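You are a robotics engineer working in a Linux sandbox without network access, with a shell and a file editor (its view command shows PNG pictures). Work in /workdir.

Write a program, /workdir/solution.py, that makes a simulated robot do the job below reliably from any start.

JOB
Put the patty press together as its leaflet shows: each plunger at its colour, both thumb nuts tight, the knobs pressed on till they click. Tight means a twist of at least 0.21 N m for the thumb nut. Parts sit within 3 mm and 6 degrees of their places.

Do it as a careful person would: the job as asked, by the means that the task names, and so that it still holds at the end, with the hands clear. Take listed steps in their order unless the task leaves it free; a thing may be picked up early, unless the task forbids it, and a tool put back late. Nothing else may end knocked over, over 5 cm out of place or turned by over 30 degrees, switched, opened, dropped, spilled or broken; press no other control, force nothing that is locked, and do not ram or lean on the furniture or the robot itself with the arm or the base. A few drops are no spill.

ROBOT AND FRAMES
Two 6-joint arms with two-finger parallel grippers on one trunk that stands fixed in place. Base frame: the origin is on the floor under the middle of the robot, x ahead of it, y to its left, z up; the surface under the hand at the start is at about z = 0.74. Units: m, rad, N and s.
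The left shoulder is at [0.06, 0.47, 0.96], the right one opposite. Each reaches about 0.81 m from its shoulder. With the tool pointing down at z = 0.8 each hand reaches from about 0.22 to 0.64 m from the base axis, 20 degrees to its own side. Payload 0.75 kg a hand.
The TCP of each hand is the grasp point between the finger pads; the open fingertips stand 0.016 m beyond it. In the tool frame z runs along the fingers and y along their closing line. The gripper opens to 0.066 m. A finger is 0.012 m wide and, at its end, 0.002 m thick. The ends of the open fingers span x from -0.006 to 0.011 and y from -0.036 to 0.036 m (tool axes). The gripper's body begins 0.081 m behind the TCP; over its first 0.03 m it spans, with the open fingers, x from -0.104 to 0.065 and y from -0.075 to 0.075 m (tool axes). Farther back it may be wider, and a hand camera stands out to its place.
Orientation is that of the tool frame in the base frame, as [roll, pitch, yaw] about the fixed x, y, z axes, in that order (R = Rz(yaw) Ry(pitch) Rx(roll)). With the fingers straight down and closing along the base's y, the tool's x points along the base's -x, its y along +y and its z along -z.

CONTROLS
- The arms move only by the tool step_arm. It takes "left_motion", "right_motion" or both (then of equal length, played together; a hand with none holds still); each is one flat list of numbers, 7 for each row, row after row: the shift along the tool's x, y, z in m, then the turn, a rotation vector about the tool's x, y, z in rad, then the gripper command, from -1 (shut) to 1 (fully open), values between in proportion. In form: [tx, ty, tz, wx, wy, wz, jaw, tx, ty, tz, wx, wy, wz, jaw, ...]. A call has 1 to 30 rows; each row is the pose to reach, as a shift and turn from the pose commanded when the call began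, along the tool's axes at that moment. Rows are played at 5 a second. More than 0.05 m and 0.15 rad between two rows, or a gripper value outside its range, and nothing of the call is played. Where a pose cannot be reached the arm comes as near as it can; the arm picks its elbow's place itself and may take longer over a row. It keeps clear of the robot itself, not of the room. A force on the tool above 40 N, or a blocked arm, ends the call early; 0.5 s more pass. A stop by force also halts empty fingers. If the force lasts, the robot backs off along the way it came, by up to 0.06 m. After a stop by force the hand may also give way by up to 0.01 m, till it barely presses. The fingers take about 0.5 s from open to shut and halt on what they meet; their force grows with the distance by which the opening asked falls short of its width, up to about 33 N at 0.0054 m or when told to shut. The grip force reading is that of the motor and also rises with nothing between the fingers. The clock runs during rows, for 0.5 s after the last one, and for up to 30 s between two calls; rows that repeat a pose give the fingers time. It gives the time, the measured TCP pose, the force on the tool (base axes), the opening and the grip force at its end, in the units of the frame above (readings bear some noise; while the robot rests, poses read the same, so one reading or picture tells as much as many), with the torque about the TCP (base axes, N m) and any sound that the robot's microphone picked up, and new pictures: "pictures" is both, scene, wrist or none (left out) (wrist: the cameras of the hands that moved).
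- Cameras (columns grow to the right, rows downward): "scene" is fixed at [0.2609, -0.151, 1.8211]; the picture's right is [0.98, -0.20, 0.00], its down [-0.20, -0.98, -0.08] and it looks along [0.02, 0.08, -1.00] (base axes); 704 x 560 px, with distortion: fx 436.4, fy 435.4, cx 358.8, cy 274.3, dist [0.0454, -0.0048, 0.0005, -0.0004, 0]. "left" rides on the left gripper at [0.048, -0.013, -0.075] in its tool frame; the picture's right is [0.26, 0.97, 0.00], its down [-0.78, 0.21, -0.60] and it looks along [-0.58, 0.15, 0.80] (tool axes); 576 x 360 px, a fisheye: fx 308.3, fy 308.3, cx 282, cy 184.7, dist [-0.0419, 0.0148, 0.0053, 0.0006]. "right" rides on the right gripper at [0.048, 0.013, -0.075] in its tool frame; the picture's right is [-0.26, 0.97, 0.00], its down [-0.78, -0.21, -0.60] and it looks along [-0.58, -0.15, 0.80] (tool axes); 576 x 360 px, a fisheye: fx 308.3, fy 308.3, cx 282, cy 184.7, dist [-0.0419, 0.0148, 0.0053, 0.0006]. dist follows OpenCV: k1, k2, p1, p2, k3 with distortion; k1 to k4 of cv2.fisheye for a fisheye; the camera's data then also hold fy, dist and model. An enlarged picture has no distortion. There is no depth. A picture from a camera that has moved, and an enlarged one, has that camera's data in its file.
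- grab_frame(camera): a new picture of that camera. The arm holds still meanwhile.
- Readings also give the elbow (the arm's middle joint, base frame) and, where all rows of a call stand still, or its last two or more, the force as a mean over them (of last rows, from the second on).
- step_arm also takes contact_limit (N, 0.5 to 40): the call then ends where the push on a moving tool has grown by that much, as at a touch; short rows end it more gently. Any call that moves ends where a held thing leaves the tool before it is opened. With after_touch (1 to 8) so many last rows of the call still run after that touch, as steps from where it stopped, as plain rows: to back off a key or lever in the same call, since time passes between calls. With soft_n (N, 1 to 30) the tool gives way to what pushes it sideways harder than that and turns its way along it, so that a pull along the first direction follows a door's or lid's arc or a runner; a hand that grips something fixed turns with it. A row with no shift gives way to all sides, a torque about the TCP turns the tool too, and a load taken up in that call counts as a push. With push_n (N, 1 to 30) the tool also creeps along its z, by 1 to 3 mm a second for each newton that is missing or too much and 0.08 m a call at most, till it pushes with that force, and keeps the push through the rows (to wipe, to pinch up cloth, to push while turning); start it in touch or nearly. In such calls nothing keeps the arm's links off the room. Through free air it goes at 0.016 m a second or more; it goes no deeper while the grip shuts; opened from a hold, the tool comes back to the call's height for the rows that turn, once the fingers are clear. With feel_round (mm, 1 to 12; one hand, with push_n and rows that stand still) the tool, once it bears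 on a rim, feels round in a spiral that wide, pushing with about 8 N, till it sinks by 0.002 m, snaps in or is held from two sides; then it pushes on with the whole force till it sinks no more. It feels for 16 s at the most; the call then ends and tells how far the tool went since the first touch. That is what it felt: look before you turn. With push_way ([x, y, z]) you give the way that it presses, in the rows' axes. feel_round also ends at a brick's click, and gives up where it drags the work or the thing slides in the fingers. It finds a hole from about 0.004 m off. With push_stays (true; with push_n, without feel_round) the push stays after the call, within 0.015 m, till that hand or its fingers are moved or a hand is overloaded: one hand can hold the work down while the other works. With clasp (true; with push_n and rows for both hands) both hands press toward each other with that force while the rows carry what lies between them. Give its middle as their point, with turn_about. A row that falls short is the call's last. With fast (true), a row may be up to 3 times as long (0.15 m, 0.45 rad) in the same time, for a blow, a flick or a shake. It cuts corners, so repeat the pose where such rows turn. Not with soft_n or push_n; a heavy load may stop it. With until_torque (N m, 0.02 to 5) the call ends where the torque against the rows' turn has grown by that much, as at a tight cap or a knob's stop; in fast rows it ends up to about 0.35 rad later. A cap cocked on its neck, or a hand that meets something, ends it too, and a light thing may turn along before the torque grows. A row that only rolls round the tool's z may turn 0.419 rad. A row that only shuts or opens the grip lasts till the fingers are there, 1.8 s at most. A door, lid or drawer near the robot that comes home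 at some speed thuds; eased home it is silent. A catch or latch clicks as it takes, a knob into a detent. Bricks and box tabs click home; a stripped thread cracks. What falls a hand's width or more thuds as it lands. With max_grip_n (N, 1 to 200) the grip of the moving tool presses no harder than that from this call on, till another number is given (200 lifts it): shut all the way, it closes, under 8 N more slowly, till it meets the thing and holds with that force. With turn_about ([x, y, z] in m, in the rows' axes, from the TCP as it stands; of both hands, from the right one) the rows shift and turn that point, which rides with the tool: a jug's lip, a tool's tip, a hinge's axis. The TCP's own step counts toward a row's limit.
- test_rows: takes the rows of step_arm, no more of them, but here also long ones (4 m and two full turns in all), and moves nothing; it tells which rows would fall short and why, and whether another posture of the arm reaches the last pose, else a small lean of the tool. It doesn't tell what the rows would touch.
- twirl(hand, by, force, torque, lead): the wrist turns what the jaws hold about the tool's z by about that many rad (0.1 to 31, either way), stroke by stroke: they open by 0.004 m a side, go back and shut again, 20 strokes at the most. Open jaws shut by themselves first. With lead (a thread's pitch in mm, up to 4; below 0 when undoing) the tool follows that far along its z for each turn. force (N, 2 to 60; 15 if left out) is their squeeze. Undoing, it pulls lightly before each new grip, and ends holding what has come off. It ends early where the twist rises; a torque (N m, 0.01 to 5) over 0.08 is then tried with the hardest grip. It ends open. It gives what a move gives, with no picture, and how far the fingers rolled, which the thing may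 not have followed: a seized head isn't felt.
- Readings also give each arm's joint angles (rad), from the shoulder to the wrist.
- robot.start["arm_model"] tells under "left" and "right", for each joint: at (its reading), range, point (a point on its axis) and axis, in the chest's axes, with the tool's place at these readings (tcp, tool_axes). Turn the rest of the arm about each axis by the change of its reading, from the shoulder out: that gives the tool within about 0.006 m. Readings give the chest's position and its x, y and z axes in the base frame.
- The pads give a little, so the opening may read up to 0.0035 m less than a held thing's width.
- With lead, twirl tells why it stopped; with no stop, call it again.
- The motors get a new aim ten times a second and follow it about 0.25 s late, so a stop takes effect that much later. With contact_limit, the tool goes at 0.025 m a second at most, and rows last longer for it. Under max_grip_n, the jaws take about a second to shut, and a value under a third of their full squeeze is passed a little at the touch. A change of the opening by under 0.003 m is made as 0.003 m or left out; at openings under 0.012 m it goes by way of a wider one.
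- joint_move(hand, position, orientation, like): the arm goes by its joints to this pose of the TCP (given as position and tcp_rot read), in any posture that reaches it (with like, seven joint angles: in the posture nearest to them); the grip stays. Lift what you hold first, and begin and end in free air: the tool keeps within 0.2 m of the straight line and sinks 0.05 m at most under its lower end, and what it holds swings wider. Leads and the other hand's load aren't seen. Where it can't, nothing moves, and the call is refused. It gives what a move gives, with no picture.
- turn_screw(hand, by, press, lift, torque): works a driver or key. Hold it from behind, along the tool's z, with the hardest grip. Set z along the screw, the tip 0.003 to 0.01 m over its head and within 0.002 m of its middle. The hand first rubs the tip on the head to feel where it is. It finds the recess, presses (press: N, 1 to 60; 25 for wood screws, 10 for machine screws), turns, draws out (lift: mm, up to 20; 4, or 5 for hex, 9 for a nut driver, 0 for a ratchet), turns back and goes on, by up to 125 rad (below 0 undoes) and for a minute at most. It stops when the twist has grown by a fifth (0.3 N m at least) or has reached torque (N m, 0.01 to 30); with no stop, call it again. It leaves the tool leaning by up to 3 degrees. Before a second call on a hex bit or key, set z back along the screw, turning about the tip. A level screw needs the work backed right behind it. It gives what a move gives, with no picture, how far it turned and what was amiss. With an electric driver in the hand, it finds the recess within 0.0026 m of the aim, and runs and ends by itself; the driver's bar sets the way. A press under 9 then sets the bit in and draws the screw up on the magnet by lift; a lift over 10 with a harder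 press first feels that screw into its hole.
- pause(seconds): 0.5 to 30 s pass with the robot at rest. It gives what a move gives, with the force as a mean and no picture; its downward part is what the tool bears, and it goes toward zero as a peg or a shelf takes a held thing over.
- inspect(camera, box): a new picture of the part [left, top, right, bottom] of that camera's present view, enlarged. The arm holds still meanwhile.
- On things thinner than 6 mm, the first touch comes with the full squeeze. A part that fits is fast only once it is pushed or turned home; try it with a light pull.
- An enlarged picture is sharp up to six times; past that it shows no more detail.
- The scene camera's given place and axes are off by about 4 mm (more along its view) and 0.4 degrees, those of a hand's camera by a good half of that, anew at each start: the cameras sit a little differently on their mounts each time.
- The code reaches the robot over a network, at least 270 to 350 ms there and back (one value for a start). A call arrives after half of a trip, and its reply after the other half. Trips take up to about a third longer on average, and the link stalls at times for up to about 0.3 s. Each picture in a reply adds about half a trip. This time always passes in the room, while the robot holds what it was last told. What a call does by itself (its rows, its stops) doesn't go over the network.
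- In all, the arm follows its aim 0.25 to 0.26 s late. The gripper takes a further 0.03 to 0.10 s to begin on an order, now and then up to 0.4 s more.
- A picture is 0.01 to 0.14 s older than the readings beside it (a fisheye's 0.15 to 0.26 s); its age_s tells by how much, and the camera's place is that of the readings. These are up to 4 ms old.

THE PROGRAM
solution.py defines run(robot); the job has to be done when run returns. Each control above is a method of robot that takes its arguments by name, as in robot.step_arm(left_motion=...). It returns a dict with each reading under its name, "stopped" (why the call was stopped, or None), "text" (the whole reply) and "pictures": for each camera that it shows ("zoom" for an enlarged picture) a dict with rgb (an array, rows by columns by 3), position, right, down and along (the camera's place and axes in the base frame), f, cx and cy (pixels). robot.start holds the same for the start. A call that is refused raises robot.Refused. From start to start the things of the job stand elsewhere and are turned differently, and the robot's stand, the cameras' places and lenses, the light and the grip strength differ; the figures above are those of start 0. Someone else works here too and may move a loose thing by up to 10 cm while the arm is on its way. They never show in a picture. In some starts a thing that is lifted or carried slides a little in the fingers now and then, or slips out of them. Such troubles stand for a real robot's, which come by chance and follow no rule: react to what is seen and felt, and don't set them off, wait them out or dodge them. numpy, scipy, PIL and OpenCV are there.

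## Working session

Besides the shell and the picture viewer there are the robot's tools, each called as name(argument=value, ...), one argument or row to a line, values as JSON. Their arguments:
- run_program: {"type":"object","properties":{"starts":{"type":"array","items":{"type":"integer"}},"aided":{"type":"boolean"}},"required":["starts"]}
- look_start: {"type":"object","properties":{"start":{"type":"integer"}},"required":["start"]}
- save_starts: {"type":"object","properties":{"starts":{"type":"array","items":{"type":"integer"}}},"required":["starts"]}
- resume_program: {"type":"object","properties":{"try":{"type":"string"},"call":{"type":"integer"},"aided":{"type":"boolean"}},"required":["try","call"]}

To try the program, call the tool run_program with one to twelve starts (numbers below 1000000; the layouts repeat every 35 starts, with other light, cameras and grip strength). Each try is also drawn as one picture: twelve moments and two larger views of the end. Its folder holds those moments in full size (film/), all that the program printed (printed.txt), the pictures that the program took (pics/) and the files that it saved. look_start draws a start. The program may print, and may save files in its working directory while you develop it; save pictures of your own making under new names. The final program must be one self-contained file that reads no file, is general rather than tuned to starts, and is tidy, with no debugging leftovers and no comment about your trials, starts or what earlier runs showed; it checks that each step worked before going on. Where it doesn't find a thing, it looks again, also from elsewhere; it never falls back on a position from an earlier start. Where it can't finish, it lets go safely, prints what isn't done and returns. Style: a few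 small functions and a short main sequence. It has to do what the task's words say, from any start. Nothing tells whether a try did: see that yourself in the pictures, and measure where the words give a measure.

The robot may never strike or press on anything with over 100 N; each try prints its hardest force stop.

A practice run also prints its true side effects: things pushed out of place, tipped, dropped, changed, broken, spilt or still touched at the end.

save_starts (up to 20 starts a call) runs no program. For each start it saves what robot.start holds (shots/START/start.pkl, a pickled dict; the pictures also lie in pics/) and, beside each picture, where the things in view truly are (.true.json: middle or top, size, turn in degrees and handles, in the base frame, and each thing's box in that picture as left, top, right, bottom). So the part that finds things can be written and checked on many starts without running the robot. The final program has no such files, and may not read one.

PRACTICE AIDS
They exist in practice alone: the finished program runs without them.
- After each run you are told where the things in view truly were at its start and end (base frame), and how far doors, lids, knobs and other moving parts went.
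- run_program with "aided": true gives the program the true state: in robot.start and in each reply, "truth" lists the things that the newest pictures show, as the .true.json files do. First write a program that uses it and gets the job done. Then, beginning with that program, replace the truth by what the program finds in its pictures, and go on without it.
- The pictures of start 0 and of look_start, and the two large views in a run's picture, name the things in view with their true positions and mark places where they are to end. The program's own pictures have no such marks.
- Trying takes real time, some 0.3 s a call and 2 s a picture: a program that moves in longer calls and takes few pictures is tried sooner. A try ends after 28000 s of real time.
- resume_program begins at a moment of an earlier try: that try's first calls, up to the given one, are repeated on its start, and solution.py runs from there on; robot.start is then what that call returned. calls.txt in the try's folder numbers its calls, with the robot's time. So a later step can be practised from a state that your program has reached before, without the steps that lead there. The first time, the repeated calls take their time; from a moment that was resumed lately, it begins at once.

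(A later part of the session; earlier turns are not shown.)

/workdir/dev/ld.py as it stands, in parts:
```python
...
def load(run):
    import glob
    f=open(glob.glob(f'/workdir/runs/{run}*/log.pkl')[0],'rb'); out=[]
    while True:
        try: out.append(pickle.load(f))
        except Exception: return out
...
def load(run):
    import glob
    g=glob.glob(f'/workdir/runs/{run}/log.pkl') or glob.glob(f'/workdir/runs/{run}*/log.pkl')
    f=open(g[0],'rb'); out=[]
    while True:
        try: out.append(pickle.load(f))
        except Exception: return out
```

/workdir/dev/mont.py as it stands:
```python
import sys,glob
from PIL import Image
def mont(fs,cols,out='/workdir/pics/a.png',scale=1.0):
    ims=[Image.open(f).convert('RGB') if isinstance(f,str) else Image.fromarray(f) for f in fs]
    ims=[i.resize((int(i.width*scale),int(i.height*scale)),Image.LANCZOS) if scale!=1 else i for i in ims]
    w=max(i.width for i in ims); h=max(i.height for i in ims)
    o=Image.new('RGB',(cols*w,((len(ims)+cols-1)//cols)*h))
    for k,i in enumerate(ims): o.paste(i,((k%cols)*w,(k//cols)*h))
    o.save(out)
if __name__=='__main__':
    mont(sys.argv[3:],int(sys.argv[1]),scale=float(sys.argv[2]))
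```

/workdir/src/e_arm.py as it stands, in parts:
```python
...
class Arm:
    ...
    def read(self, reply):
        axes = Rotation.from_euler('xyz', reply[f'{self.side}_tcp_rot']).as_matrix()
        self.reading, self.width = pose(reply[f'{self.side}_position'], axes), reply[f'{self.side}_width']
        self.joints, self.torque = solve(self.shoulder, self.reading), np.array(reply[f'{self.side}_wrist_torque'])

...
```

```bash
cd /workdir; cat src/g_sight.py src/h_bench.py
```

```text
# ---------------------------------------------------------------- what a hand's camera tells

DRIFT = np.diag(np.square([0.002, 0.002, 0.002, 0.005, 0.005, 0.005] + [0.002] * 3))
SLIDE = np.array([2.5 * MM, 0.7 * MM, 2.5 * MM, 0.7 * DEG, 3 * DEG, 0.7 * DEG])
TURNED = grid(0, 0, 0, *[(8 * DEG, 1.33 * DEG)] * 3)


class Sight:
    """A hand camera's picture, tied to the arm's belief of where its tool is."""

    def __init__(self, arm, picture):
        self.arm, self.picture = arm, View(picture, arm.wood)
        self.mount, arm.wood = inv(arm.reading) @ self.picture.frame, self.picture.wood

    @property
    def view(self):
        shift = np.median([np.zeros(3), *self.arm.lens_shifts, *self.arm.lens_shifts], axis=0)
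        self.picture.frame = self.arm.tool @ shifted(self.mount, shift)
        return self.picture

    def hiders(self):
        arm = self.arm
        if arm.held:
            arm.held.frame = arm.tool @ arm.grip
        return arm.fingers(arm.tool, arm.width)

    def find_mount(self):
        """Learns from the fingertips how far the camera sits off its nominal place."""
        tool, fingers = self.arm.tool, self.hiders()
        tips = [Part('tip', 'black', finger.frame) for finger in fingers]
        fit = Fit([self.view], tips, [], tool[:3, 3], [2 * MM] * 3 + [0] * 3, (12, 8, 5, 3, 2))
        if fit.support.min() > 0.5:
            self.arm.lens_shifts.append((inv(fit.motion @ tool) @ self.view.frame - self.mount)[:3, 3])
        log('mount', fit.support, (inv(fit.motion @ tool) @ self.view.frame - self.mount)[:3, 3] * 1e3)  # dev

    def find_grip(self):
        """Measures how the held part sits in the fingers and tells how well it was seen."""
        arm, part = self.arm, self.arm.held
        spread = np.kron(np.eye(2), arm.tool[:3, :3]) * SLIDE
        before = arm.grip  # dev
        for _ in range(2):
            fit = best_fit([self.view], [part], self.hiders() + [part], carry(arm.tool, PINCH), spread)
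            arm.grip = inv(arm.tool) @ fit.motion @ part.frame
        log('grip', str(part), fit.quality, fit.seen, gap(arm.tool @ before, arm.tool @ arm.grip) * ([1e3] * 3 + [1 / DEG] * 3))  # dev
        return fit.quality

    def correct(self, motion):
        """Shares a motion of the map in the picture out among the arm's errors; gives their gain."""
        arm, seen = self.arm, inv(motion) @ self.arm.tool
        for _ in range(2):
            slopes = self.slopes()
            gain = arm.doubt @ slopes.T @ inv(slopes @ arm.doubt @ slopes.T)
            arm.error = arm.error + gain @ gap(arm.tool, seen)
        return gain

    def slopes(self):
        return np.c_[jacobian(self.arm.shoulder, self.arm.joints + self.arm.error[:6]), np.eye(6)[:, :3]]

    def locate(self, things, wide=False):
        """Corrects the arm's error so that the map lies on the picture; gives how well each thing was seen."""
        arm, marks = self.arm, [thing for thing in things if thing is not self.arm.held]
        before, tool = arm.error, arm.tool
        moved = 1.0 if arm.seen_at is None else min(1.0, 0.05 + norm(arm.joints - arm.seen_at))
        arm.doubt = arm.doubt + moved * DRIFT
        if wide:
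            self.correct(best_guess(self.view, marks, self.hiders() + things, self.view.eye, TURNED))
        for reaches in ((14, 8, 5), (4, 2, 2)):
            prior = self.slopes() @ arm.doubt @ self.slopes().T
            fit = Fit([self.view], marks, self.hiders() + things, arm.tool[:3, 3], np.linalg.cholesky(prior), reaches)
            gain = self.correct(fit.motion)
        log('locate', arm.side, fit.quality, fit.seen.sum(), gap(tool, arm.tool) * ([1e3] * 3 + [1 / DEG] * 3), np.sqrt(np.diag(fit.doubt)) * ([1e3] * 3 + [1 / DEG] * 3))  # dev
        if fit.quality < 0.35:
            arm.error = before
            return None
        arm.doubt, arm.seen_at = arm.doubt - gain @ (prior - fit.doubt) @ gain.T, arm.joints
        return {mark: support for mark, support, seen in zip(marks, fit.support, fit.seen) if seen > 25}

    def refit(self, part, things, spread, reaches=(10, 6, 3, 2)):
        """Moves a part's place on the map to where the picture shows it; tells how well it was seen."""
        before = part.frame
        quality = settle([self.view], part, self.hiders() + things, spread, reaches)
        log('refit', str(part), quality, gap(before, part.frame) * ([1e3] * 3 + [1 / DEG] * 3))  # dev
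        if quality < 0.4:
            part.frame = before
        return quality
# ---------------------------------------------------------------- the bench: the map and both arms

AREA = (0.22, -0.52), (0.8, 0.58)
ON_SEAT = (1.2 * MM, 1.2 * MM, 0.5 * MM, 0.6 * DEG, 0.6 * DEG, 0)
# where to try beside a seat: along the camera's line of sight, in which it judges worst, and across it
PECKS = MM * np.array([(0, 0), (0, 0), (-1.5, 0), (1.5, 0), (0, 1.4), (0, -1.4), (-3, 0), (3, 0),
                       (-1.6, 2), (1.6, -2), (-1.6, -2), (1.6, 2)])


def centred(frame, guide):
    """The frame, shifted level till it stands over the middle of another part's top."""
    return shifted(frame, (carry(guide.frame, guide.height * UP) - frame[:3, 3]) * (1, 1, 0))


def holds(arm, part):
    return arm.opening == 0 and abs(arm.width - GRIPS[part.kind].width + 1.5 * MM) < 4 * MM


class Bench(Body):
    def __init__(self, robot):
        super().__init__(robot)
        self.base, self.parts, self.bare = None, [], None

    @property
    def things(self):
        return [self.base] + self.parts

    def cloud(self, without=None):
        return cloud_of([thing for thing in self.things if thing is not without])

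    def rest_pose(self, arm):
        place = np.array([0.28, np.sign(arm.shoulder[1]) * 0.6, 1.04])
        return grasp_pose(place, np.arctan2(*(place - arm.shoulder)[1::-1]), 0)

    def travel(self, arm, end, look=False):
        """Takes a hand over everything to a pose."""
        return self.play([arm], [route(arm, end, self.cloud(arm.held))], look=look)

    def park(self, but=()):
        for arm in self.arms:
            if arm not in but and norm(gap(arm.tool, self.rest_pose(arm))[:3]) > 0.05:
                self.travel(arm, self.rest_pose(arm))

    def overview(self):
        """Enlarged pictures of the whole working area from above."""
        whole = View(self.robot.grab_frame(camera='scene')['pictures']['scene'])
        xs, ys = (np.linspace(low, high, count) for low, high, count in zip(*AREA, (3, 4)))
        views = []
        for x, y in product(zip(xs - 0.02, xs[1:] + 0.02), zip(ys - 0.02, ys[1:] + 0.02)):
            pixels = np.clip(whole.project(np.array(list(product(x, y, (TABLE, TABLE + 0.05))))), 0, whole.size)
            box = np.r_[pixels.min(0), pixels.max(0)].astype(int)
            if (box[2:] - box[:2]).min() > 30:
                views.append(View(self.robot.inspect(camera='scene', box=box.tolist())['pictures']['zoom']))
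        return views

    def survey(self):
        """Maps the base, every part that is still loose and the bare table."""
        if self.base:
            self.park()
        for arm in self.arms:
            if arm.jolted:
                self.joint_move(arm, self.rest_pose(arm))
        views = self.overview()
        plan = Plan(views, *AREA)
        self.base = self.base or find_base(views, plan)[1]
        if self.base is None:
            raise Failed('the base was not found')
        self.parts = [part for part in self.parts if part.fitted]
        self.parts += find_loose(views, plan, self.things)
        self.bare = plan.xy[::12, ::12][band_mean(plan.likeness('wood', 0), 0, 45)[::12, ::12] > 0.85]
        log('survey', len(self.parts), self.base.place)  # dev
        note('map', self.things)  # dev

    def look(self, arm, reply):
        """Takes in a hand's picture: how it holds its part, and where it truly is."""
        sight = Sight(arm, reply['pictures'][arm.side])
        if arm.held is None:
            sight.find_mount()
        elif not holds(arm, arm.held):
            raise Missed(f'the {arm.held} is not in the hand')
        else:
            sight.find_grip()
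        sight.found = sight.locate(self.things, arm.seen_at is None) or sight.locate(self.things, True)
        note('sight', sight, self.things)  # dev
        return sight

    def find_feet(self, arm):
        """Lets an arm learn its errors from a few looks at the base."""
        toward = (self.base.place - arm.shoulder) * (1, 1, 0)
        heading = np.arctan2(toward[1], toward[0])
        self.park(but=[arm])
        for reach, lean, spin in ((0.4, 10, 0), (0.5, 20, 0.6), (0.52, 5, -0.6)):
            place = arm.shoulder * (1, 1, 0) + toward * reach / norm(toward) + (TABLE + 0.19) * UP
            self.look(arm, self.travel(arm, grasp_pose(place, heading + spin, lean * DEG), look=True))

    def approach(self, part, team):
        """Finds a part again with each hand's camera and brings the open fingers round it."""
        def tools(clear=None):
            ends = [part.frame @ inv(grip) for grip in grips]
            return ends if clear is None else [arm.drawn_in(backed(end, way_out(part, part.frame, end) + clear))
                                               for arm, end in zip(arms, ends)]

        def find(arm, reply):
            spread = ON_SEAT if part.fitted else ON_TABLE + 3 * DEG * np.eye(6)[5] * (part.kind == 'bar')
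            if self.look(arm, reply).refit(part, self.things, spread) < 0.4:
                raise Missed(f'the {part} is not where it was')
        arms, grips = [hold.arm for hold in team], [inv(hold.tool) @ part.frame for hold in team]
        self.park(but=arms)
        for index, arm in enumerate(arms):
            arm.opening = GRIPS[part.kind].opening
            find(arm, self.travel(arm, tools(4 * MM + HOVER)[index], look=True))
        reply = self.move(arms, tools(4 * MM), look=True)
        for arm in arms:
            find(arm, reply)
        self.align(arms, tools(3 * MM), 1.2 * MM)
        self.play(arms, line_paths(arms, tools(), 4 * MM))
        if any(norm(gap(arm.tool, end)[:3]) > 5 * MM for arm, end in zip(arms, tools())):
            raise Missed(f'the fingers met something beside the {part}')
        self.align(arms, tools(), 1.2 * MM)

    def grasp(self, arms, part):
        self.set_jaws(arms, 0.0)
        log('closed', [arm.width * 1e3 for arm in arms])  # dev
        if not all(holds(arm, part) for arm in arms):
            raise Missed(f'the fingers missed the {part}')
        part.origin = part.frame
        for arm in arms:
            arm.held, arm.grip = part, inv(arm.tool) @ part.frame

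    def over(self, arms, goal, height):
        """The poses of the tools that hold the part this high over its goal."""
        return [arm.drawn_in(shifted(goal @ inv(arm.grip), height * UP)) for arm in arms]

    def height_over(self, arms, goal):
        return max((arm.tool @ arm.grip - goal)[2, 3] for arm in arms)

    def bring(self, arms, goal, height):
        """Lifts the held part and takes it to a height over its goal; gives the last reply."""
        self.move(arms, [shifted(arm.tool, 20 * MM * UP) for arm in arms])
        ends = self.over(arms, goal, height)
        if len(arms) == 1:
            return self.travel(arms[0], ends[0], look=True)
        self.move(arms, [shifted(arm.tool, max(0, (end - arm.tool)[2, 3]) * UP) for arm, end in zip(arms, ends)])
        self.move(arms, [shifted(end, (arm.tool - end)[2, 3] * UP) for arm, end in zip(arms, ends)])
        return self.move(arms, ends, look=True)

    def lower(self, arms, goal, rim):
        """Lowers the held part in steps, short ones at the rim; gives the height that is left where it stays behind."""
        aims = [aim for aim in np.r_[rim - 3 * MM, np.arange(rim - 7 * MM, 0, -12 * MM)] if aim > 1.5 * MM]
        for aim in aims + [-1.5 * MM]:
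            self.play(arms, line_paths(arms, self.over(arms, goal, aim), 3 * MM))
            left = self.height_over(arms, goal)
            log('lower', aim * 1e3, [gap(goal, arm.tool @ arm.grip)[:3] * 1e3 for arm in arms])  # dev
            if left - aim > 4 * MM:
                break
        return left

    def insert(self, arms, goal, entry, guided, guide=None):
        """Lowers the held part onto its goal, trying beside it where it stays higher than guided; gives its frame."""
        left, reply = entry, self.bring(arms, goal, entry + HOVER)
        for along, across in PECKS:
            sights = [self.look(arm, reply) for arm in arms]
            if guide:
                sights[0].refit(guide, self.things, ON_SEAT)
                goal = centred(goal, guide)
            reply = self.move(arms, self.over(arms, goal, left + 7 * MM), look=True)
            for arm in arms:
                self.look(arm, reply)
            closing = arms[0].tool[:3, 1]
            aim = shifted(goal, along * np.cross(UP, closing) + across * closing)
            self.align(arms, self.over(arms, aim, left + 4 * MM))
            note('aligned', self)  # dev
            left = self.lower(arms, aim, left)
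            if left < guided:
                return shifted(aim, left * UP)
            reply = self.move(arms, [shifted(arm.tool, 12 * MM * UP) for arm in arms], look=True)
        raise Missed(f'the {arms[0].held} does not go on')

    def let_go(self, arms, part):
        """Opens the fingers and backs them off the part; gives the last reply."""
        self.set_jaws(arms, GRIPS[part.kind].opening)
        for arm in arms:
            arm.held, arm.load = None, 0.0
        return self.move(arms, [backed(arm.tool, way_out(part, part.frame, arm.tool) + 14 * MM) for arm in arms], look=True)

    def clear_hands(self):
        """Puts back what the hands still hold, and lifts them off the work."""
        arms = [arm for arm in self.arms if arm.held and holds(arm, arm.held)]
        if arms:
            part = arms[0].held
            try:
                self.move(arms, [shifted(arm.tool, 30 * MM * UP) for arm in arms])
                self.bring(arms, part.origin, HOVER)
                self.lower(arms, part.origin, 12 * MM)
            except Missed as trouble:
                print(f'While putting the {part} back: {trouble}.')
        for arm in self.arms:
            if norm(gap(arm.tool, self.rest_pose(arm))[:3]) > 0.05:
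                arm.held, arm.load = None, 0.0
                self.set_jaws([arm], min(WIDEST, max(arm.width + 10 * MM, arm.opening)))
                self.move([arm], [backed(arm.tool, 40 * MM)])
```

```bash
cd /workdir; cat src/i_job.py; cat dev/build.sh dev/resume.sh dev/rec.py; ls dev
```

```text
# ---------------------------------------------------------------- the job

# kind: the heights (mm over the table) of its foot when it is home, meets its first guide and is safely guided
SEATS = {'disc': (14, 22, 17.5), 'ring': (14, 29, 22), 'plunger': (29, 56, 46), 'spacer': (14, 97, 70), 'bar': (69, 133, 75),
         'nut': (81, 97, 92), 'knob': (123, 133, 129)}
PLACES = {'spacer': POSTS, 'bar': (0,), 'nut': POSTS}
GUIDES = {'ring': 'disc', 'plunger': 'ring', 'knob': 'plunger'}
PITCH, SNUG, TIGHT, CLICK = 1.25 * MM, 0.2, 0.21, 'snap'
Leg = namedtuple('Leg', 'cost part team goal seated')


def fitted_at(bench, kind, frame):
    return next((part for part in bench.parts
                 if part.fitted and part.kind == kind and norm(gap(part.frame, frame)[:2]) < 0.02), None)


def seat_of(bench, kind, y):
    """Where a part's foot belongs."""
    seat = bench.base.frame @ pose((0, y * MM, SEATS[kind][0] * MM))
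    guide = fitted_at(bench, GUIDES.get(kind), seat)
    return centred(seat, guide) if guide else seat


def free_spots(bench, part, arms):
    """Places on bare table to set a part down at, the handiest for these arms first."""
    cloud, spots = bench.cloud()[:, :2], []
    for spot in sorted(bench.bare, key=lambda xy: max(norm(xy - arm.shoulder[:2]) for arm in arms)):
        if norm(cloud - spot, axis=1).min() > 0.05 and all(norm(spot - other) > 0.05 for other in spots):
            spots.append(spot)
    return [pose([*spot, TABLE]) for spot in spots[:5]]


def nearest_arm(bench, place):
    return min(bench.arms, key=lambda arm: norm(place - arm.shoulder))


def best_leg(bench, part, seat, cloud):
    """The next leg of a part's way: straight to its seat, or else to a spot from where that is easier."""
    home, entry, _ = np.array(SEATS[part.kind]) * MM
    starts = {arm: Stances(arm, part, part.frame, 15 * MM, cloud) for arm in bench.arms}
    ends = {arm: (Strokes if part.kind == 'nut' else Stances)(arm, part, seat, entry - home + 8 * MM, cloud) for arm in bench.arms}
    holds = [best_hold(starts[arm], ends[arm]) for arm in bench.arms]
    teams = [holds] if part.kind == 'bar' else [[hold] for hold in holds]
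    legs = [Leg(max(hold.cost for hold in team), part, team, seat, True) for team in teams]
    if part.kind != 'bar' and min(hold.cost for hold in holds) > 4:
        first, second = nearest_arm(bench, part.place), nearest_arm(bench, seat[:3, 3])
        for spot in free_spots(bench, part, (first, second)):
            hold = best_hold(starts[first], Stances(first, part, spot, 15 * MM, cloud))
            onward = best_hold(Stances(second, part, spot, 15 * MM, cloud), ends[second])
            legs.append(Leg(hold.cost + onward.cost + 2 + 4 * part.moves, part, [hold], spot, False))
    return min(legs, key=lambda leg: leg.cost)


def clearing_leg(bench, part, seat):
    """A leg that takes a neighbour, which bars the way to a part, somewhere else."""
    for other in sorted(bench.parts, key=lambda other: norm(other.place - part.place))[1:6]:
        rest = cloud_of([thing for thing in bench.things if thing not in (part, other)])
        if not other.fitted and other.kind != 'bar' and other.moves < 2 and best_leg(bench, part, seat, rest).cost < np.inf:
            arm, cloud = nearest_arm(bench, other.place), bench.cloud(other)
            start = Stances(arm, other, other.frame, 15 * MM, cloud)
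            for spot in free_spots(bench, other, [arm]):
                hold = best_hold(start, Stances(arm, other, spot, 15 * MM, cloud))
                if hold.cost < np.inf:
                    return Leg(hold.cost, other, [hold], spot, False)
    raise Failed(f'no way was found to bring the {part} to its place')


def plan_leg(bench, part, seat):
    leg = best_leg(bench, part, seat, bench.cloud(part))
    if leg.cost == np.inf:
        leg = clearing_leg(bench, part, seat)
    log('plan', str(leg.part), leg.cost, [(hold.arm.side, -np.arcsin(hold.tool[2, 0]) / DEG, hold.arm.joints_for(hold.tool)[[2, 5]], hold.arm.joints_for(hold.end)[[2, 5]]) for hold in leg.team], 'relay' * (not leg.seated))  # dev
    return leg._replace(goal=leg.team[0].end @ inv(leg.team[0].tool) @ leg.part.frame)


def next_task(bench, kind):
    """The seat to fill next, the hardest first, with the loose part that suits it; None once all are filled."""
    seats = {y: seat_of(bench, kind, y) for y in PLACES.get(kind, PEGS)}
    seats = {y: seat for y, seat in seats.items() if not fitted_at(bench, kind, seat)}
    if not seats:
        return None

    def strain(part, y):
        if part.tone in COLOURS and part.tone != bench.base.labels[PEGS.index(y)]:
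            return np.inf
        return min(max(norm(spot - arm.shoulder) for spot in (part.place, seats[y][:3, 3])) for arm in bench.arms) ** 6
    loose = [part for part in bench.parts if part.kind == kind and not part.fitted]
    pairings = [list(zip(parts, seats)) for parts in permutations(loose, len(seats))]
    pairs = min(pairings, key=lambda pairs: sum(strain(*pair) for pair in pairs), default=[])
    if not pairs or max(strain(*pair) for pair in pairs) == np.inf:
        raise Missed(f'a {kind} is missing')
    part, y = max(pairs, key=lambda pair: strain(*pair))
    return part, seats[y]


def carry_out(bench, leg):
    """Takes a part along one leg of its way, and checks that it ends there."""
    part, arms = leg.part, [hold.arm for hold in leg.team]
    home, entry, guided = np.array(SEATS[part.kind] if leg.seated else (0, 0, 5)) * MM
    bench.approach(part, leg.team)
    bench.grasp(arms, part)
    bench.heard = ''
    reached = bench.insert(arms, leg.goal, entry - home, guided - home, fitted_at(bench, GUIDES.get(part.kind), leg.goal))
    note('state', bench)  # dev
    part.frame, part.moves = reached if part.kind == 'nut' else shifted(reached, (leg.goal - reached)[2, 3] * UP), part.moves + 1
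    reply = bench.let_go(arms, part)
    quality = max([bench.look(arm, reply).refit(part, bench.things, ON_SEAT) for arm in arms])
    log('placed', str(part), gap(leg.goal, reached)[:3] * 1e3, quality, truth_of(part.kind, leg.goal))  # dev
    if quality < 0.3:
        raise Missed(f'the {part} is not where it was put')
    part.fitted, part.fast = leg.seated, CLICK in bench.heard


def stance_at(bench, part, kind, frame, rise):
    """The best hand and pose to work on a part at a frame."""
    cloud = bench.cloud(part)
    stances = [kind(arm, part, frame, rise, cloud) for arm in bench.arms]
    hold, stance = min(((best_hold(stance, stance), stance) for stance in stances), key=lambda pair: pair[0].cost)
    if hold.arm is None:
        raise Failed(f'the {part} is out of reach')
    return hold, stance


def stroke(bench, arm, start, nut, angles, enough):
    """Grips the nut at a pose, turns it through the angles till its twist is enough, and lets it go.

    Gives the angle that the fingers turned by and the greatest twist that was felt.
    """
    bench.set_jaws([arm], 0.0)
    if not holds(arm, nut):
        raise Missed('the fingers missed the nut')
    twists = []
    for angle in angles:
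        bench.play([arm], line_paths([arm], [screwed(start, nut.frame, angle)], 10 * MM, 0.12))
        twists.append(arm.torque @ arm.reading[:3, 2] / arm.reading[2, 2])
        if twists[-1] > enough:
            break
    log('stroke', angle / DEG, twists, arm.width * 1e3, gap(screwed(start, nut.frame, angle), arm.tool)[:3] * 1e3, truth_of('nut', nut.frame))  # dev
    bench.set_jaws([arm], GRIPS['nut'].opening)
    return angle, max(twists)


def tighten(bench, nut):
    """Runs a nut down its post stroke by stroke, and turns it on till three fresh grips have felt it tight."""
    seat = pose([*nut.place[:2], TABLE + SEATS['nut'][0] * MM], nut.frame[:3, :3])
    hold, strokes = stance_at(bench, nut, Strokes, seat, 9 * MM)
    arm, grip, span = hold.arm, inv(hold.tool) @ seat, strokes.stroke(hold.tool)[1]
    log('tighten', arm.side, -np.arcsin(hold.tool[2, 0]) / DEG, span / DEG, hold.cost)  # dev
    bench.approach(nut, [hold._replace(tool=nut.frame @ inv(grip))])
    turned, twist_felt, tight = 0.0, 0.0, 0
    while tight < 3 and turned < 9 * 2 * np.pi:
        left, snug = (nut.frame - seat)[2, 3], twist_felt > SNUG
        if turned:
            bench.play([arm], line_paths([arm], [nut.frame @ inv(grip)], 10 * MM, 0.12))
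            bench.align([arm], [nut.frame @ inv(grip)], 1.2 * MM)
        steps = np.linspace(0, 25 * DEG, 6) if snug else np.linspace(0, span, 2 + int(span / (35 * DEG) * (left < 3 * MM)))
        angle, twist_felt = stroke(bench, arm, nut.frame @ inv(grip), nut, steps[1:], 2 * TIGHT if snug else SNUG)
        turned, tight = turned + angle, tight + (snug and twist_felt > 1.15 * TIGHT)
        nut.frame = shifted(nut.frame, -min(left, angle * PITCH / (2 * np.pi)) * UP)
    bench.let_go([arm], nut)
    if tight < 3:
        print('A nut was run down, but did not feel tight.')
    nut.fast = True


def press_on(bench, knob):
    """Presses on a knob with the shut fingertips, ever harder till it clicks."""
    hold, _ = stance_at(bench, knob, Stances, knob.frame, 20 * MM)
    arm, axes = hold.arm, hold.tool[:3, :3]

    def touch():
        return pose(carry(knob.frame, knob.height * UP) - axes @ TIP, axes)
    bench.park(but=[arm])
    arm.opening = GRIPS['knob'].opening
    reply = bench.travel(arm, arm.drawn_in(backed(touch(), 12 * MM)), look=True)
    bench.look(arm, reply).refit(knob, bench.things, ON_SEAT)
    bench.set_jaws([arm], 0.0)
    bench.align([arm], [arm.drawn_in(shifted(touch(), 6 * MM * UP))], 1 * MM)
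    bench.heard = ''
    bench.play([arm], line_paths([arm], [touch()], 3 * MM))
    for force in range(4, 37, 4):
        if CLICK not in bench.heard:
            bench.play([arm], [[arm.joints_for(touch())] * 2], [-force * UP] * 2)
            log('press', force, gap(touch(), arm.tool)[:3] * 1e3, truth_of('knob', knob.frame))  # dev
    knob.fast = CLICK in bench.heard
    bench.move([arm], [backed(touch(), 25 * MM)])
    if not knob.fast:
        raise Missed(f'the {knob} did not click')


def fit_all(bench, kind):
    """Does one step of the leaflet."""
    fasten = {'nut': tighten, 'knob': press_on}.get(kind)
    for _ in range(12):
        try:
            for part in bench.parts:
                if fasten and part.kind == kind and part.fitted and not part.fast:
                    note('state', bench)  # dev
                    fasten(bench, part)
            note('state', bench)  # dev
            task = next_task(bench, kind)
            if task is None:
                return
            carry_out(bench, plan_leg(bench, *task))
        except Missed as trouble:
            print(f'Looking again: {trouble}.')
            log('MISSED', trouble)  # dev
            note('state', bench)  # dev
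            if sum('missing' in l for l in open('log.txt')) > 1: raise Failed('dev: missing twice')  # dev
            bench.clear_hands()
            bench.survey()
    raise Failed(f'not every {kind} could be fitted')


def run(robot):
    robot = Rec(robot)  # dev
    bench = Bench(robot)
    try:
        bench.survey()
        for arm in bench.arms:
            bench.find_feet(arm)
        for kind in SEATS:
            fit_all(bench, kind)
        print('The patty press is put together.')
    except Failed as trouble:
        print(f'Not done: {trouble}.')
        bench.clear_hands()
    bench.park()
#!/bin/bash
# build.sh dev|final [extra file]
cd /workdir
if [ "$1" = final ]; then
python - <<'PY'
import glob,re
s='\n\n'.join(open(f).read().strip('\n')+'\n' for f in sorted(glob.glob('/workdir/src/[a-y]_*.py')))
s=''.join(l for l in s.splitlines(True) if not l.rstrip().endswith('# dev'))
open('/workdir/solution.py','w').write(s)
PY
else cat src/[a-y]_*.py dev/rec.py $2 > solution.py; fi
python -c "exec(open('/workdir/solution.py').read())"
#!/bin/bash
# resume.sh RUN CALL extra.py : dev build with the state noted at that call embedded
cd /workdir/dev
python - "$1" "$2" > /tmp/state.py <<'PY'
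import sys,pickle,base64
from ld import load
S=[kw['state'] for n,name,kw,r in load(sys.argv[1]) if name in('note:state','note:aligned') and n==int(sys.argv[2])]
print("import base64\nSTATE=_pk.loads(base64.b64decode(%r))"%base64.b64encode(pickle.dumps(S[-1])))
PY
cd ..; dev/build.sh dev "/tmp/state.py $3"
# ---- dev recorder ----
import pickle as _pk
import numpy as np
DEBUG = False
_REC = []
class Rec:
    def __init__(s, robot):
        s._r=robot; s.Refused=robot.Refused; s.start=robot.start; s._f=open('log.pkl','wb'); s.n=0; _REC[:]=[s]; s.last=robot.start
        s._dump('start',{},robot.start)
    def _dump(s,name,kw,r):
        _pk.dump((s.n,name,kw,r),s._f); s._f.flush(); s.n+=1
    def note(s,name,**kw):
        _pk.dump((s.n-1,'note:'+name,kw,None),s._f); s._f.flush()
    def __getattr__(s,name):
        def call(**kw):
            try: r=getattr(s._r,name)(**kw)
            except s.Refused as e:
                print('REFUSED',name,e); raise
            s._dump(name,kw,r); s.last=r; s.truth=r.get("truth") or getattr(s,"truth",[]); return r
        return call
def _fmt(x):
    if isinstance(x,str): return x
    if isinstance(x,(int,np.integer)): return str(x)
    if isinstance(x,(float,np.floating)): return f'{x:.2f}'
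    if isinstance(x,(list,tuple,np.ndarray)): return '['+' '.join(_fmt(y) for y in x)+']'
    return str(x)
def log(*a): print(_REC[0].n-1 if _REC else '',*[_fmt(x) for x in a],flush=True,file=open('log.txt','a'))
def _things(ts): return [(t.kind,t.tone,t.frame.copy(),t.labels,t.fitted) for t in ts]
def note(name,*a):
    if not _REC: return
    if name=='map': _REC[0].note(name,things=_things(a[0]))
    elif name=='sight':
        s,ts=a; arm=s.arm; f=s.hiders()
        _REC[0].note(name,side=arm.side,cam=s.view.frame.copy(),tool=arm.tool,things=_things(ts),fingers=_things(f),held=ts.index(arm.held) if arm.held else None,wood=s.picture.wood,error=arm.error.copy(),doubt=arm.doubt.copy(),grip=arm.grip,lens=list(arm.lens_shifts))
    elif name in('state','aligned'): _REC[0].note(name,state=_state(a[0]))
    else: _REC[0].note(name,args=a)
def _state(b):
    ts=b.things
    return dict(things=_things(ts),more=[dict(fast=t.fast,moves=t.moves,origin=t.origin) for t in ts],bare=b.bare,arms=[{**a.__dict__,'held':ts.index(a.held) if a.held else None} for a in b.arms])
def restore(robot,st):
    b=Bench.__new__(Bench); b.robot=robot; b.heard=''; ts=[]
    for k,t,f,l,fit in st['things']: p=Part(k,t,f,l); p.fitted=fit; ts.append(p)
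    for p,m in zip(ts,st.get('more',[])): p.__dict__.update(m)
    b.base,b.parts,b.bare=ts[0],ts[1:],st['bare']; b.arms=[]
    for d in st['arms']:
        a=Arm.__new__(Arm); a.__dict__.update(d); a.held=None if d['held'] is None else ts[d['held']]; b.arms.append(a); a.__dict__.setdefault("jolted",False)
    return b
def truth_of(kind,frame):
    T=[t for t in getattr(_REC[0],'truth',[]) if (kind in t['name'] and ('knob' in t['name'])==(kind=='knob'))]
    if not T: return ''
    t=min(T,key=lambda t:norm(np.array(t['centre'])-frame[:3,3]))
    return f"true {t['centre']} tilt {t['tilt']} yaw {t['yaw']}"
ba.pkl
ba.py
build.sh
crop.py
e1.py
e2.py
e3.py
e4.py
e5.py
e6.py
e7.py
e8.py
e9.py
id.pkl
jr.py
kin.py
ld.py
lib.py
loc.pkl
maps.pkl
maps2.pkl
mont.py
ov.py
ovm.py
rec.py
replay.py
resume.sh
rpv.py
t_col.py
t_fing.py
t_fing2.py
t_id.py
t_id2.py
t_kp.py
t_loc.py
t_plan.py
t_reach.py
t_sv.py
```

```bash
cd /workdir; for s in 4; do echo == $s; cat runs/018_start$s/printed.txt | head -20; head -90 runs/018_start$s/log.txt | cut -c1-200; done; ls runs/018_start4
```

```text
== 4
Looking again: the fingers met something beside the disc.
Looking again: the fingers met something beside the disc.
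Looking again: the fingers met something beside the disc.
Looking again: the fingers met something beside the disc.
Looking again: the fingers met something beside the disc.
Looking again: the fingers met something beside the disc.
Looking again: the fingers met something beside the disc.
Looking again: the fingers met something beside the disc.
Looking again: the fingers met something beside the disc.
Looking again: the fingers met something beside the disc.
Looking again: the fingers met something beside the disc.
Looking again: the fingers met something beside the disc.
Not done: not every disc could be fitted.
9 survey 17 [0.57 -0.02 0.74]
9 route 40.00 1
10 mount [0.67 0.58] [-2.20 3.04 -0.93]
10 locate left 0.82 523 [1.64 6.85 0.66 2.46 -1.84 -3.70] [0.68 0.61 0.96 0.11 0.21 0.08]
10 route 40.00 1
11 mount [0.61 0.64] [-1.89 0.42 -0.03]
11 locate left 0.84 549 [-1.07 -2.31 -0.39 -0.33 -0.25 -0.06] [0.57 0.61 0.52 0.10 0.16 0.09]
11 route 40.00 1
12 mount [0.69 0.67] [-0.83 0.73 -0.81]
12 locate left 0.89 718 [-1.93 1.56 0.07 0.46 0.45 0.19] [0.56 0.47 0.52 0.09 0.15 0.06]
12 route 40.00 1
13 route 40.00 1
14 mount [0.65 0.69] [6.39 7.52 -9.47]
14 locate right 0.85 487 [-0.41 0.66 -0.68 -2.53 0.08 2.61] [0.52 0.44 0.86 0.10 0.18 0.09]
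14 route 40.00 1
15 mount [0.66 0.70] [3.40 4.35 -4.61]
15 locate right 0.87 563 [-0.27 -0.16 -0.35 -0.08 0.01 0.02] [0.63 0.52 0.67 0.11 0.17 0.09]
15 route 40.00 1
16 mount [0.67 0.67] [4.03 3.72 -4.81]
16 locate right 0.91 500 [0.22 0.54 0.78 -0.07 -0.20 -0.15] [0.54 0.59 0.55 0.12 0.18 0.07]
16 plan disc 5.07 [[left 42.00 [1.50 1.68] [0.82 -0.62]]] 
16 route 40.00 1
17 route 40.00 2
18 mount [0.64 0.61] [-1.55 1.45 -0.08]
18 locate left 0.73 137 [2.60 1.23 0.15 0.09 -0.18 -0.23] [0.57 0.41 0.54 0.23 0.33 0.29]
18 refit disc 0.95 [-0.01 0.00 0.00 0.00 0.00 0.00]
19 mount [0.64 0.66] [-1.84 1.99 -0.66]
19 locate left 0.78 128 [-0.70 -0.00 -0.84 0.15 -0.22 -0.31] [0.36 0.31 0.34 0.20 0.28 0.27]
19 refit disc 0.92 [-0.02 0.00 0.00 0.00 0.00 0.00]
21 align 1 [[-0.35 0.37 -0.93 -7.45 4.92 5.55]] [-1.80]
22 MISSED the fingers met something beside the disc
24 route 36.72 1
32 survey 17 [0.57 -0.02 0.74]
32 plan disc 5.10 [[left 42.00 [1.51 1.67] [0.81 -0.62]]] 
32 route 40.00 2
33 mount [0.64 0.60] [-2.05 1.44 0.13]
33 locate left 0.73 152 [0.30 -0.20 0.46 -0.08 0.07 0.15] [0.43 0.33 0.39 0.17 0.24 0.21]
33 refit disc 0.98 [0.02 0.01 0.00 0.00 0.00 0.00]
34 mount [0.64 0.64] [-1.81 1.42 -0.35]
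34 locate left 0.80 121 [-0.66 -0.36 -0.15 0.02 -0.01 -0.13] [0.36 0.32 0.31 0.17 0.22 0.22]
34 refit disc 0.90 [-0.02 0.01 0.00 0.00 0.00 0.00]
37 align 2 [[-0.93 -0.35 -1.04 -6.92 8.66 2.84]] [-2.04]
38 MISSED the fingers met something beside the disc
40 route 38.53 1
48 survey 17 [0.57 -0.02 0.74]
48 plan disc 5.11 [[left 42.00 [1.51 1.67] [0.81 -0.62]]] 
48 route 40.00 2
49 mount [0.64 0.61] [-1.51 1.52 0.04]
49 locate left 0.73 144 [0.74 0.46 0.44 -0.10 0.01 0.12] [0.42 0.34 0.35 0.16 0.19 0.20]
49 refit disc 0.93 [-0.00 0.00 0.00 0.00 0.00 0.00]
50 mount [0.66 0.65] [-1.63 1.42 -0.07]
50 locate left 0.80 122 [-0.74 -0.15 -0.60 0.07 0.03 -0.08] [0.35 0.31 0.29 0.16 0.19 0.21]
50 refit disc 0.91 [-0.01 0.01 0.00 0.00 0.00 0.00]
51 align 0 [[0.02 -0.73 -0.83 -5.47 -2.84 0.09]] [-0.64]
52 MISSED the fingers met something beside the disc
54 route 36.80 1
62 survey 17 [0.57 -0.02 0.74]
62 plan disc 5.15 [[left 42.00 [1.51 1.67] [0.80 -0.62]]] 
62 route 40.00 2
63 mount [0.65 0.61] [-1.61 1.69 -0.04]
63 locate left 0.72 143 [0.90 -0.05 0.77 -0.09 -0.06 0.08] [0.42 0.34 0.35 0.15 0.18 0.20]
63 refit disc 0.96 [-0.00 0.03 0.00 0.00 0.00 0.00]
64 mount [0.65 0.64] [-1.65 1.31 -0.02]
64 locate left 0.81 119 [0.04 0.56 -0.48 0.02 0.01 0.07] [0.34 0.32 0.28 0.15 0.18 0.21]
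64 refit disc 0.90 [0.01 -0.01 0.00 0.00 0.00 0.00]
65 align 0 [[-1.09 -0.36 -0.88 -1.04 3.28 3.32]] [0.04]
66 MISSED the fingers met something beside the disc
68 route 36.99 1
76 survey 17 [0.57 -0.02 0.74]
76 plan disc 5.15 [[left 42.00 [1.51 1.67] [0.80 -0.62]]] 
76 route 40.00 2
77 mount [0.64 0.60] [-1.86 1.38 0.05]
77 locate left 0.70 147 [-0.62 -0.39 0.19 0.06 -0.03 -0.17] [0.41 0.33 0.35 0.14 0.18 0.19]
77 refit disc 0.95 [-0.02 -0.01 0.00 0.00 0.00 0.00]
78 mount [0.65 0.65] [-1.63 1.56 0.01]
78 locate left 0.83 117 [-0.06 -0.01 -0.12 -0.13 0.06 0.12] [0.34 0.31 0.28 0.15 0.18 0.20]
78 refit disc 0.92 [0.00 -0.02 0.00 0.00 0.00 0.00]
79 align 0 [[0.36 -0.91 -0.81 -4.61 1.85 1.63]] [0.19]
80 MISSED the fingers met something beside the disc
82 route 36.97 1
90 survey 17 [0.57 -0.02 0.74]
90 plan disc 5.15 [[left 42.00 [1.51 1.67] [0.80 -0.62]]] 
90 route 40.00 2
91 mount [0.64 0.62] [-1.51 1.66 0.20]
91 locate left 0.71 141 [0.16 0.11 0.04 -0.04 0.05 0.03] [0.42 0.34 0.35 0.14 0.17 0.20]
91 refit disc 0.95 [0.01 -0.02 0.00 0.00 0.00 0.00]
92 mount [0.64 0.64] [-1.71 1.32 -0.37]
92 locate left 0.81 117 [0.34 0.21 0.21 -0.00 -0.04 0.03] [0.34 0.32 0.28 0.15 0.18 0.21]
92 refit disc 0.89 [-0.00 0.00 0.00 0.00 0.00 0.00]
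93 align 0 [[0.66 -0.02 -0.53 -2.46 3.00 7.75]] [-0.12]
calls.txt
film
film.png
log.pkl
log.txt
pics
printed.txt
solution.py
```

```bash
cd /workdir; cat dev/ov.py dev/ovm.py dev/ld.py dev/lib.py dev/jr.py dev/replay.py
```

```text
# ov.py run cols scale n1 n2 ... : overlays of the sights at these calls
import sys,os; os.chdir('/workdir/dev')
exec(open('lib.py').read())
def mk(ts):
    out=[]
    for k,t,f,l,fit in ts: p=Part(k,t,f,l); p.fitted=fit; out.append(p)
    return out
def sights(run):
    out=[];rep={}
    for n,name,kw,r in load(run):
        if r is not None: rep[n]=r
        if name=='note:sight':
            m=max(k for k in rep if k<=n and kw['side'] in rep[k].get('pictures',{}))
            v=View(rep[m]['pictures'][kw['side']],kw['wood']); v.frame=kw['cam']; out.append((n,v,mk(kw['things']),mk(kw['fingers']),kw,rep[m]))
    return out
if __name__=='__main__':
    run,cols,scale=sys.argv[1],int(sys.argv[2]),float(sys.argv[3]); want=[int(x) for x in sys.argv[4:]]
    ims=[]
    for n,v,ts,fs,kw,r in sights(run):
        if n in want:
            im=draw(v,ts,ts+fs,scale); cv2.putText(im,str(n),(5,20),0,.7,(255,255,255),2); ims.append(im)
    mont(ims,cols)
# ovm.py cols scale run:call ... (raw=1 -> no marks)
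exec(open('ov.py').read().split("if __name__")[0])
cols,scale=int(sys.argv[1]),float(sys.argv[2]); ims=[]; C={}
for a in sys.argv[3:]:
    run,c=a.split(':'); S=C.get(run) or C.setdefault(run,sights(run))
    for n,v,ts,fs,kw,r in S:
        if n==int(c):
            im=draw(v,ts,ts+fs,scale); cv2.putText(im,a,(5,20),0,.6,(255,255,255),2); ims.append(im)
mont(ims,cols)
import pickle,sys,numpy as np
np.set_printoptions(suppress=True,linewidth=200,precision=4)
def load(run):
    import glob
    f=open(glob.glob(f'/workdir/runs/{run}*/log.pkl')[0],'rb'); out=[]
    while True:
        try: out.append(pickle.load(f))
        except Exception: return out
DATA=['006_start1']+['007_start%d'%k for k in (2,3,4,5,7,8,11,12)]
def load(run):
    import glob
    g=glob.glob(f'/workdir/runs/{run}/log.pkl') or glob.glob(f'/workdir/runs/{run}*/log.pkl')
    f=open(g[0],'rb'); out=[]
    while True:
        try: out.append(pickle.load(f))
        except Exception: return out
import glob
DEBUG=False
for _f in sorted(glob.glob('/workdir/src/[a-y]_*.py')): exec(compile(open(_f).read(),_f,'exec'))
from ld import load,DATA
from mont import mont
def draw(view,parts,things,scale=1,motion=np.eye(4),reach=2):
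    img=cv2.resize(view.lens['rgb'],None,fx=scale,fy=scale,interpolation=cv2.INTER_CUBIC).copy()
    e=Edges(view,parts,things)
    if len(e.points):
        px,_=e.in_picture(view,motion); f,n,s=e.search(view,motion,reach)
        for p,q,w in zip(px,f,s):
            c=(0,255,0) if w>.5 and norm(p-q)<1.5 else (255,0,255)
            cv2.circle(img,tuple(int(round(((x+.5)*scale-.5)*16)) for x in p),14,c,-1,cv2.LINE_AA,4)
    return img
def survey_of(L):
    V=[View(r['pictures']['zoom']) for n,name,kw,r in L if name=='inspect' and kw['camera']=='scene'][:5]
    plan=Plan(V,(.2,-.5),(.8,.6)); s,base=find_base(V,plan)
    return V,base,find_loose(V,plan,[base]),s
def wrist_pics(L,h=None):
    out=[];last=None
    for n,name,kw,r in L:
        if r is None: continue
        if 'left_position' in r: last=r
        for c,p in r.get('pictures',{}).items():
            cam=kw['camera'] if c=='zoom' else c
            if cam!='scene' and (h is None or cam==h): out.append((cam,p,last,n))
    return out
def log(*a): pass
def note(*a): pass
def truth_of(*a): return ''
exec(open('lib.py').read())
import sys
def trace(run,side,lo,hi):
    L=load(run); cmd=None
    for n,name,kw,r in L:
        if name=='joint_move' and kw['hand']==side: cmd=pose(kw['position'],Rotation.from_euler('xyz',kw['orientation']).as_matrix())
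        if name=='step_arm' and f'{side}_motion' in kw:
            rows=np.reshape(kw[f'{side}_motion'],(-1,7)); C=[cmd@pose(x[:3],turn(x[3:6])) for x in rows]; cmd=C[-1]
            rd=pose(r[f'{side}_position'],Rotation.from_euler('xyz',r[f'{side}_tcp_rot']).as_matrix())
            if lo<=n<=hi:
                qc=solve(SHOULDERS[side],cmd); q=solve(SHOULDERS[side],rd)
                print(n,len(rows),'t%.1f'%r['time'],'qc',qc[1:3].round(3),qc[3:5].round(2),'q-qc',((q-qc)*1e3).round().astype(int),'z',round(rd[2,3]*1e3-740,1),'zc',round(cmd[2,3]*1e3-740,1),'F',r[f'{side}_wrist_force'],r['stopped'] or '', [l[:150] for l in r['text'].splitlines() if 'short' in l or 'reach' in l])
            if r['stopped']: cmd=rd
if __name__=='__main__': trace(sys.argv[1],sys.argv[2],int(sys.argv[3]),int(sys.argv[4]))
# replay.py RUN... : replays the looks of recorded runs with the present vision code; held part vs truth
import sys,os; os.chdir('/workdir/dev')
exec(open('lib.py').read())
import pickle
NAMES={'disc':'disc','ring':'ring','plunger':'plunger','spacer':'spacer','bar':'bar','nut':'nut','knob':'knob'}
def mk(ts):
    out=[]
    for k,t,f,l,fit in ts: p=Part(k,t,f.copy(),l); p.fitted=fit; out.append(p)
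    return out
def compact(run):
    f=f'/tmp/rp_{run}.pkl'
    if not os.path.exists(f):
        L=[]
        for n,name,kw,r in load(run):
            if name in('inspect','grab_frame','note:state','note:aligned'): continue
            L.append((n,name,kw,r))
        pickle.dump(L,open(f,'wb'))
    return pickle.load(open(f,'rb'))
def tkind(t):
    n=t['name']
    return 'knob' if 'knob' in n else next((k for k in NAMES if k in n),'base' if 'base' in n else None)
def true_base(L):
    P=[[t['centre'] for t in r['truth'] if tkind(t)=='disc' and t['centre'][2]==.761] for n,name,kw,r in L if r and r.get('truth')]
    P=[np.mean(p,0) for p in P if len(p)==3]
    return np.mean(P,0) if P else None
def replay(run,keep=None):
    L=compact(run)
    class R: start=L[0][3]
    b=Bench(R); arms={a.side:a for a in b.arms}; out=[]; closed={}; pic={}; tb=true_base(L); prev=None
    for n,name,kw,r in L:
        if r is not None:
            if 'left_position' in r:
                for a in b.arms:
                    a.read(r)
                    m=kw.get(a.side+'_motion')
                    if m and m[-1]==-1 and a.side not in closed: closed[a.side]=a.tool
                    if m and m[-1]>-1: closed.pop(a.side,None); a.held=None
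            for c in r.get('pictures',{}): pic[c]=r
        if name=='note:sight':
            a=arms[kw['side']]; ts=mk(kw['things']); b.base,b.parts=ts[0],ts[1:]
            if kw['held'] is not None:
                if a.held is None: a.grip=a.first_grip=inv(closed[a.side])@prev[kw['held']][2]; first=True
                else: first=False
                a.held=ts[kw['held']]
            g0=a.grip
            try: s=b.look(a,pic[a.side])
            except Missed as e: out.append(dict(n=n,kind=a.held.kind,missed=1)); continue
            if a.held is None and not closed: prev=kw['things']
            rec=dict(n=n,side=a.side,found=s.found and {str(k):v for k,v in s.found.items()},kind=a.held.kind if a.held else None)
            if a.held:
                f=a.tool@a.grip; c=carry(f,a.held.height/2*UP)
                T=[t for t in pic[a.side].get('truth',[]) if tkind(t)==a.held.kind]
                if T and tb is not None:
                    off=np.r_[(ts[0].place-tb)[:2],0]
                    t=min(T,key=lambda t:norm(c-off-t['centre'])); rec.update(err=(c-off-t['centre'])*1e3,tilt=(tilt_of(f)/DEG,t['tilt']),q=QUAL[-1] if QUAL else 0,first=first,cam=s.view.frame[:3,:3].T@(c-off-t['centre'])*1e3,los=(c-off-t['centre'])@(c-s.view.eye)/norm(c-s.view.eye)*1e3,lean=-np.arcsin(a.tool[2,0])/DEG,dg=gap(a.tool@g0,f)*([1e3]*3+[1/DEG]*3))
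            if keep is not None: keep.append((n,s.view.frame.copy(),s,ts+s.hiders(),ts))
            out.append(rec)
    return out
QUAL=[]
def log(*a):
    if a[0]=='grip': QUAL.append(a[2])
if __name__=='__main__':
    from multiprocessing import Pool
    runs=sys.argv[1:] or [f'013_start{i}' for i in (0,1,2,3,5,12)]
    with Pool(2) as p: O=p.map(replay,runs)
    pickle.dump(dict(zip(runs,O)),open('/tmp/replay.pkl','wb'))
    for kind in NAMES:
        rs=[r for o in O for r in o if r['kind']==kind]; ok=[r for r in rs if 'err' in r and norm(r['err'])<15]
        if not ok: continue
        e=np.array([r['err'] for r in ok]); d=np.array([r['dg'] for r in ok if not r['first']]); tl=np.array([r['tilt'] for r in ok]); q=np.array([r['q'] for r in ok])
        print(f"{kind:8s} n {len(ok)}/{len(rs)} missed {sum('missed' in r for r in rs)} mean {e.mean(0).round(2)} sd {e.std(0).round(2)} max {abs(e).max(0).round(1)} tilt err {np.std(tl[:,0]-tl[:,1]):.2f} max {abs(tl[:,0]-tl[:,1]).max():.1f} repeat {d.std(0).round(2)} q {np.percentile(q,[0,10,50]).round(2)}")
    print('not located',sum(r.get('found',1) is None for o in O for r in o),'of',sum(len(o) for o in O))
    for kind in list(NAMES)+['base']:
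        v=[s for o in O for r in o if r.get('found') for k,s in r['found'].items() if k.endswith(kind)]
        print(kind,np.percentile(v,[2,10,50]).round(2),end='; ')
    print()
    for run,o in zip(runs,O):
        for r in o:
            if 'err' in r and (norm(r['err'])>3.2 or abs(r['tilt'][0]-r['tilt'][1])>2): print(run,r['n'],r['kind'],r['err'].round(1),np.round(r['tilt'],1),round(r['q'],2),r['first'],r['dg'].round(1))
```

```bash
cd /workdir/dev; export OMP_NUM_THREADS=1; python jr.py 018_start4 left 17 24; python jr.py 018_start4 left 49 54; python ov.py 018_start4 2 1.5 18 19; python - <<'E'
exec(open('lib.py').read())
L=load('018_start4')
for n,name,kw,r in L:
    if n in(22,) and r: print(r['text'])
    if n==19 and r: print([ (t['name'],t['centre']) for t in r['truth']])
E
```

```text
18 30 t66.8 qc [0.689 1.624] [-1.24  0.49] q-qc [  0  20   7  15   1 -10] z 55.2 zc 69.7 F [-3.0, -0.1, 0.7]  []
19 6 t69.1 qc [0.747 1.574] [-1.26  0.47] q-qc [-4 16 11  5 -3  2] z 40.4 zc 53.6 F [-2.4, -0.3, 0.1]  []
20 5 t71.2 qc [0.751 1.568] [-1.25  0.47] q-qc [-1 19  4 -8  2 12] z 40.8 zc 52.6 F [3.0, -1.0, 0.4]  []
21 5 t73.1 qc [0.753 1.569] [-1.25  0.47] q-qc [-2 15  8  5 -3  0] z 39.7 zc 51.1 F [0.6, -1.3, 0.8]  []
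22 11 t76.2 qc [0.816 1.504] [-1.25  0.46] q-qc [-8 10 -3  9 -1 -5] z 29.8 zc 35.3 F [1.6, -1.2, 4.1]  []
23 3 t77.9 qc [0.816 1.504] [-1.25  0.46] q-qc [-7 10 -4 11  0 -6] z 29.8 zc 35.3 F [0.7, -1.6, 4.4]  []
24 9 t80.5 qc [0.688 1.61 ] [-1.24  0.49] q-qc [ 1 24  8  8  1 -5] z 57.6 zc 74.2 F [-0.2, -0.2, -1.2]  []
49 30 t145.8 qc [0.684 1.631] [-1.24  0.49] q-qc [-2 18 13 13  0 -5] z 55.2 zc 70.1 F [-2.2, -0.8, -1.2]  []
50 6 t148.0 qc [0.747 1.571] [-1.25  0.47] q-qc [ 1 18 10  7  2  3] z 39.8 zc 53.9 F [-2.0, 0.5, -0.7]  []
51 5 t150.1 qc [0.751 1.567] [-1.25  0.47] q-qc [  0  17   9  19   0 -18] z 39.5 zc 53.1 F [-3.5, 0.2, 0.3]  []
52 11 t153.2 qc [0.815 1.501] [-1.25  0.46] q-qc [-5 10  5 13  1  0] z 29.5 zc 37.4 F [-4.5, -0.8, 4.5]  []
53 3 t154.7 qc [0.815 1.501] [-1.25  0.46] q-qc [-5  9  5  1 -3 -1] z 30.1 zc 37.4 F [1.9, -0.4, 2.1]  []
54 9 t157.4 qc [0.686 1.616] [-1.25  0.48] q-qc [  1  26   4  13   3 -10] z 57.5 zc 74.2 F [-1.2, -0.2, -2.1]  []
[('ejector disc', [0.378, 0.149, 0.747]), ('mould ring', [0.493, 0.218, 0.761]), ('red plunger', [0.444, -0.238, 0.792]), ('ejector disc', [0.445, 0.319, 0.747]), ('mould ring', [0.621, 0.228, 0.761]), ('yellow plunger', [0.371, -0.182, 0.792]), ('ejector disc', [0.634, 0.323, 0.747]), ('mould ring', [0.702, 0.117, 0.761]), ('green plunger', [0.643, -0.217, 0.792]), ('bridge bar', [0.474, -0.006, 0.746]), ('spacer tube', [0.396, -0.059, 0.767]), ('spacer tube', [0.605, 0.155, 0.767]), ('red plunger knob', [0.533, -0.364, 0.753]), ('yellow plunger knob', [0.569, -0.263, 0.753]), ('green plunger knob', [0.671, -0.364, 0.753]), ('thumb nut', [0.397, 0.018, 0.747])]
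time: 76.2
left_position: [0.6394, 0.3334, 0.7698]
left_tcp_rot: [-3.103, 0.766, 2.457]
left_wrist_force: [1.6, -1.2, 4.1]
left_wrist_torque: [0.19, 0.06, 0.03]
left_width: 0.0618
left_grasp_force: 0.0
left_joint angles: [0.089, 0.826, 0.0, 1.501, 1.237, 0.461, -1.665]
left_elbow: [0.3199, 0.447, 1.1201]
right_position: [0.2855, -0.6053, 1.0501]
right_tcp_rot: [3.107, 0.037, 2.571]
right_wrist_force: [0.3, -1.1, -0.4]
right_wrist_torque: [0.03, 0.02, -0.02]
right_width: 0.0661
right_grasp_force: 0.0
right_joint angles: [-0.567, -0.342, 0.0, 1.955, 0.035, 1.492, 0.0]
right_elbow: [0.023, -0.4461, 1.2629]
left joints allow a turn about the tool's z of: [1.396, -4.712]
chest position: [-0.0001, -0.0003, 0.9599]
chest axes: [[1.0, 0.0, 0.0001], [0.0, 1.0, 0.0], [-0.0001, 0.0, 1.0]]
```

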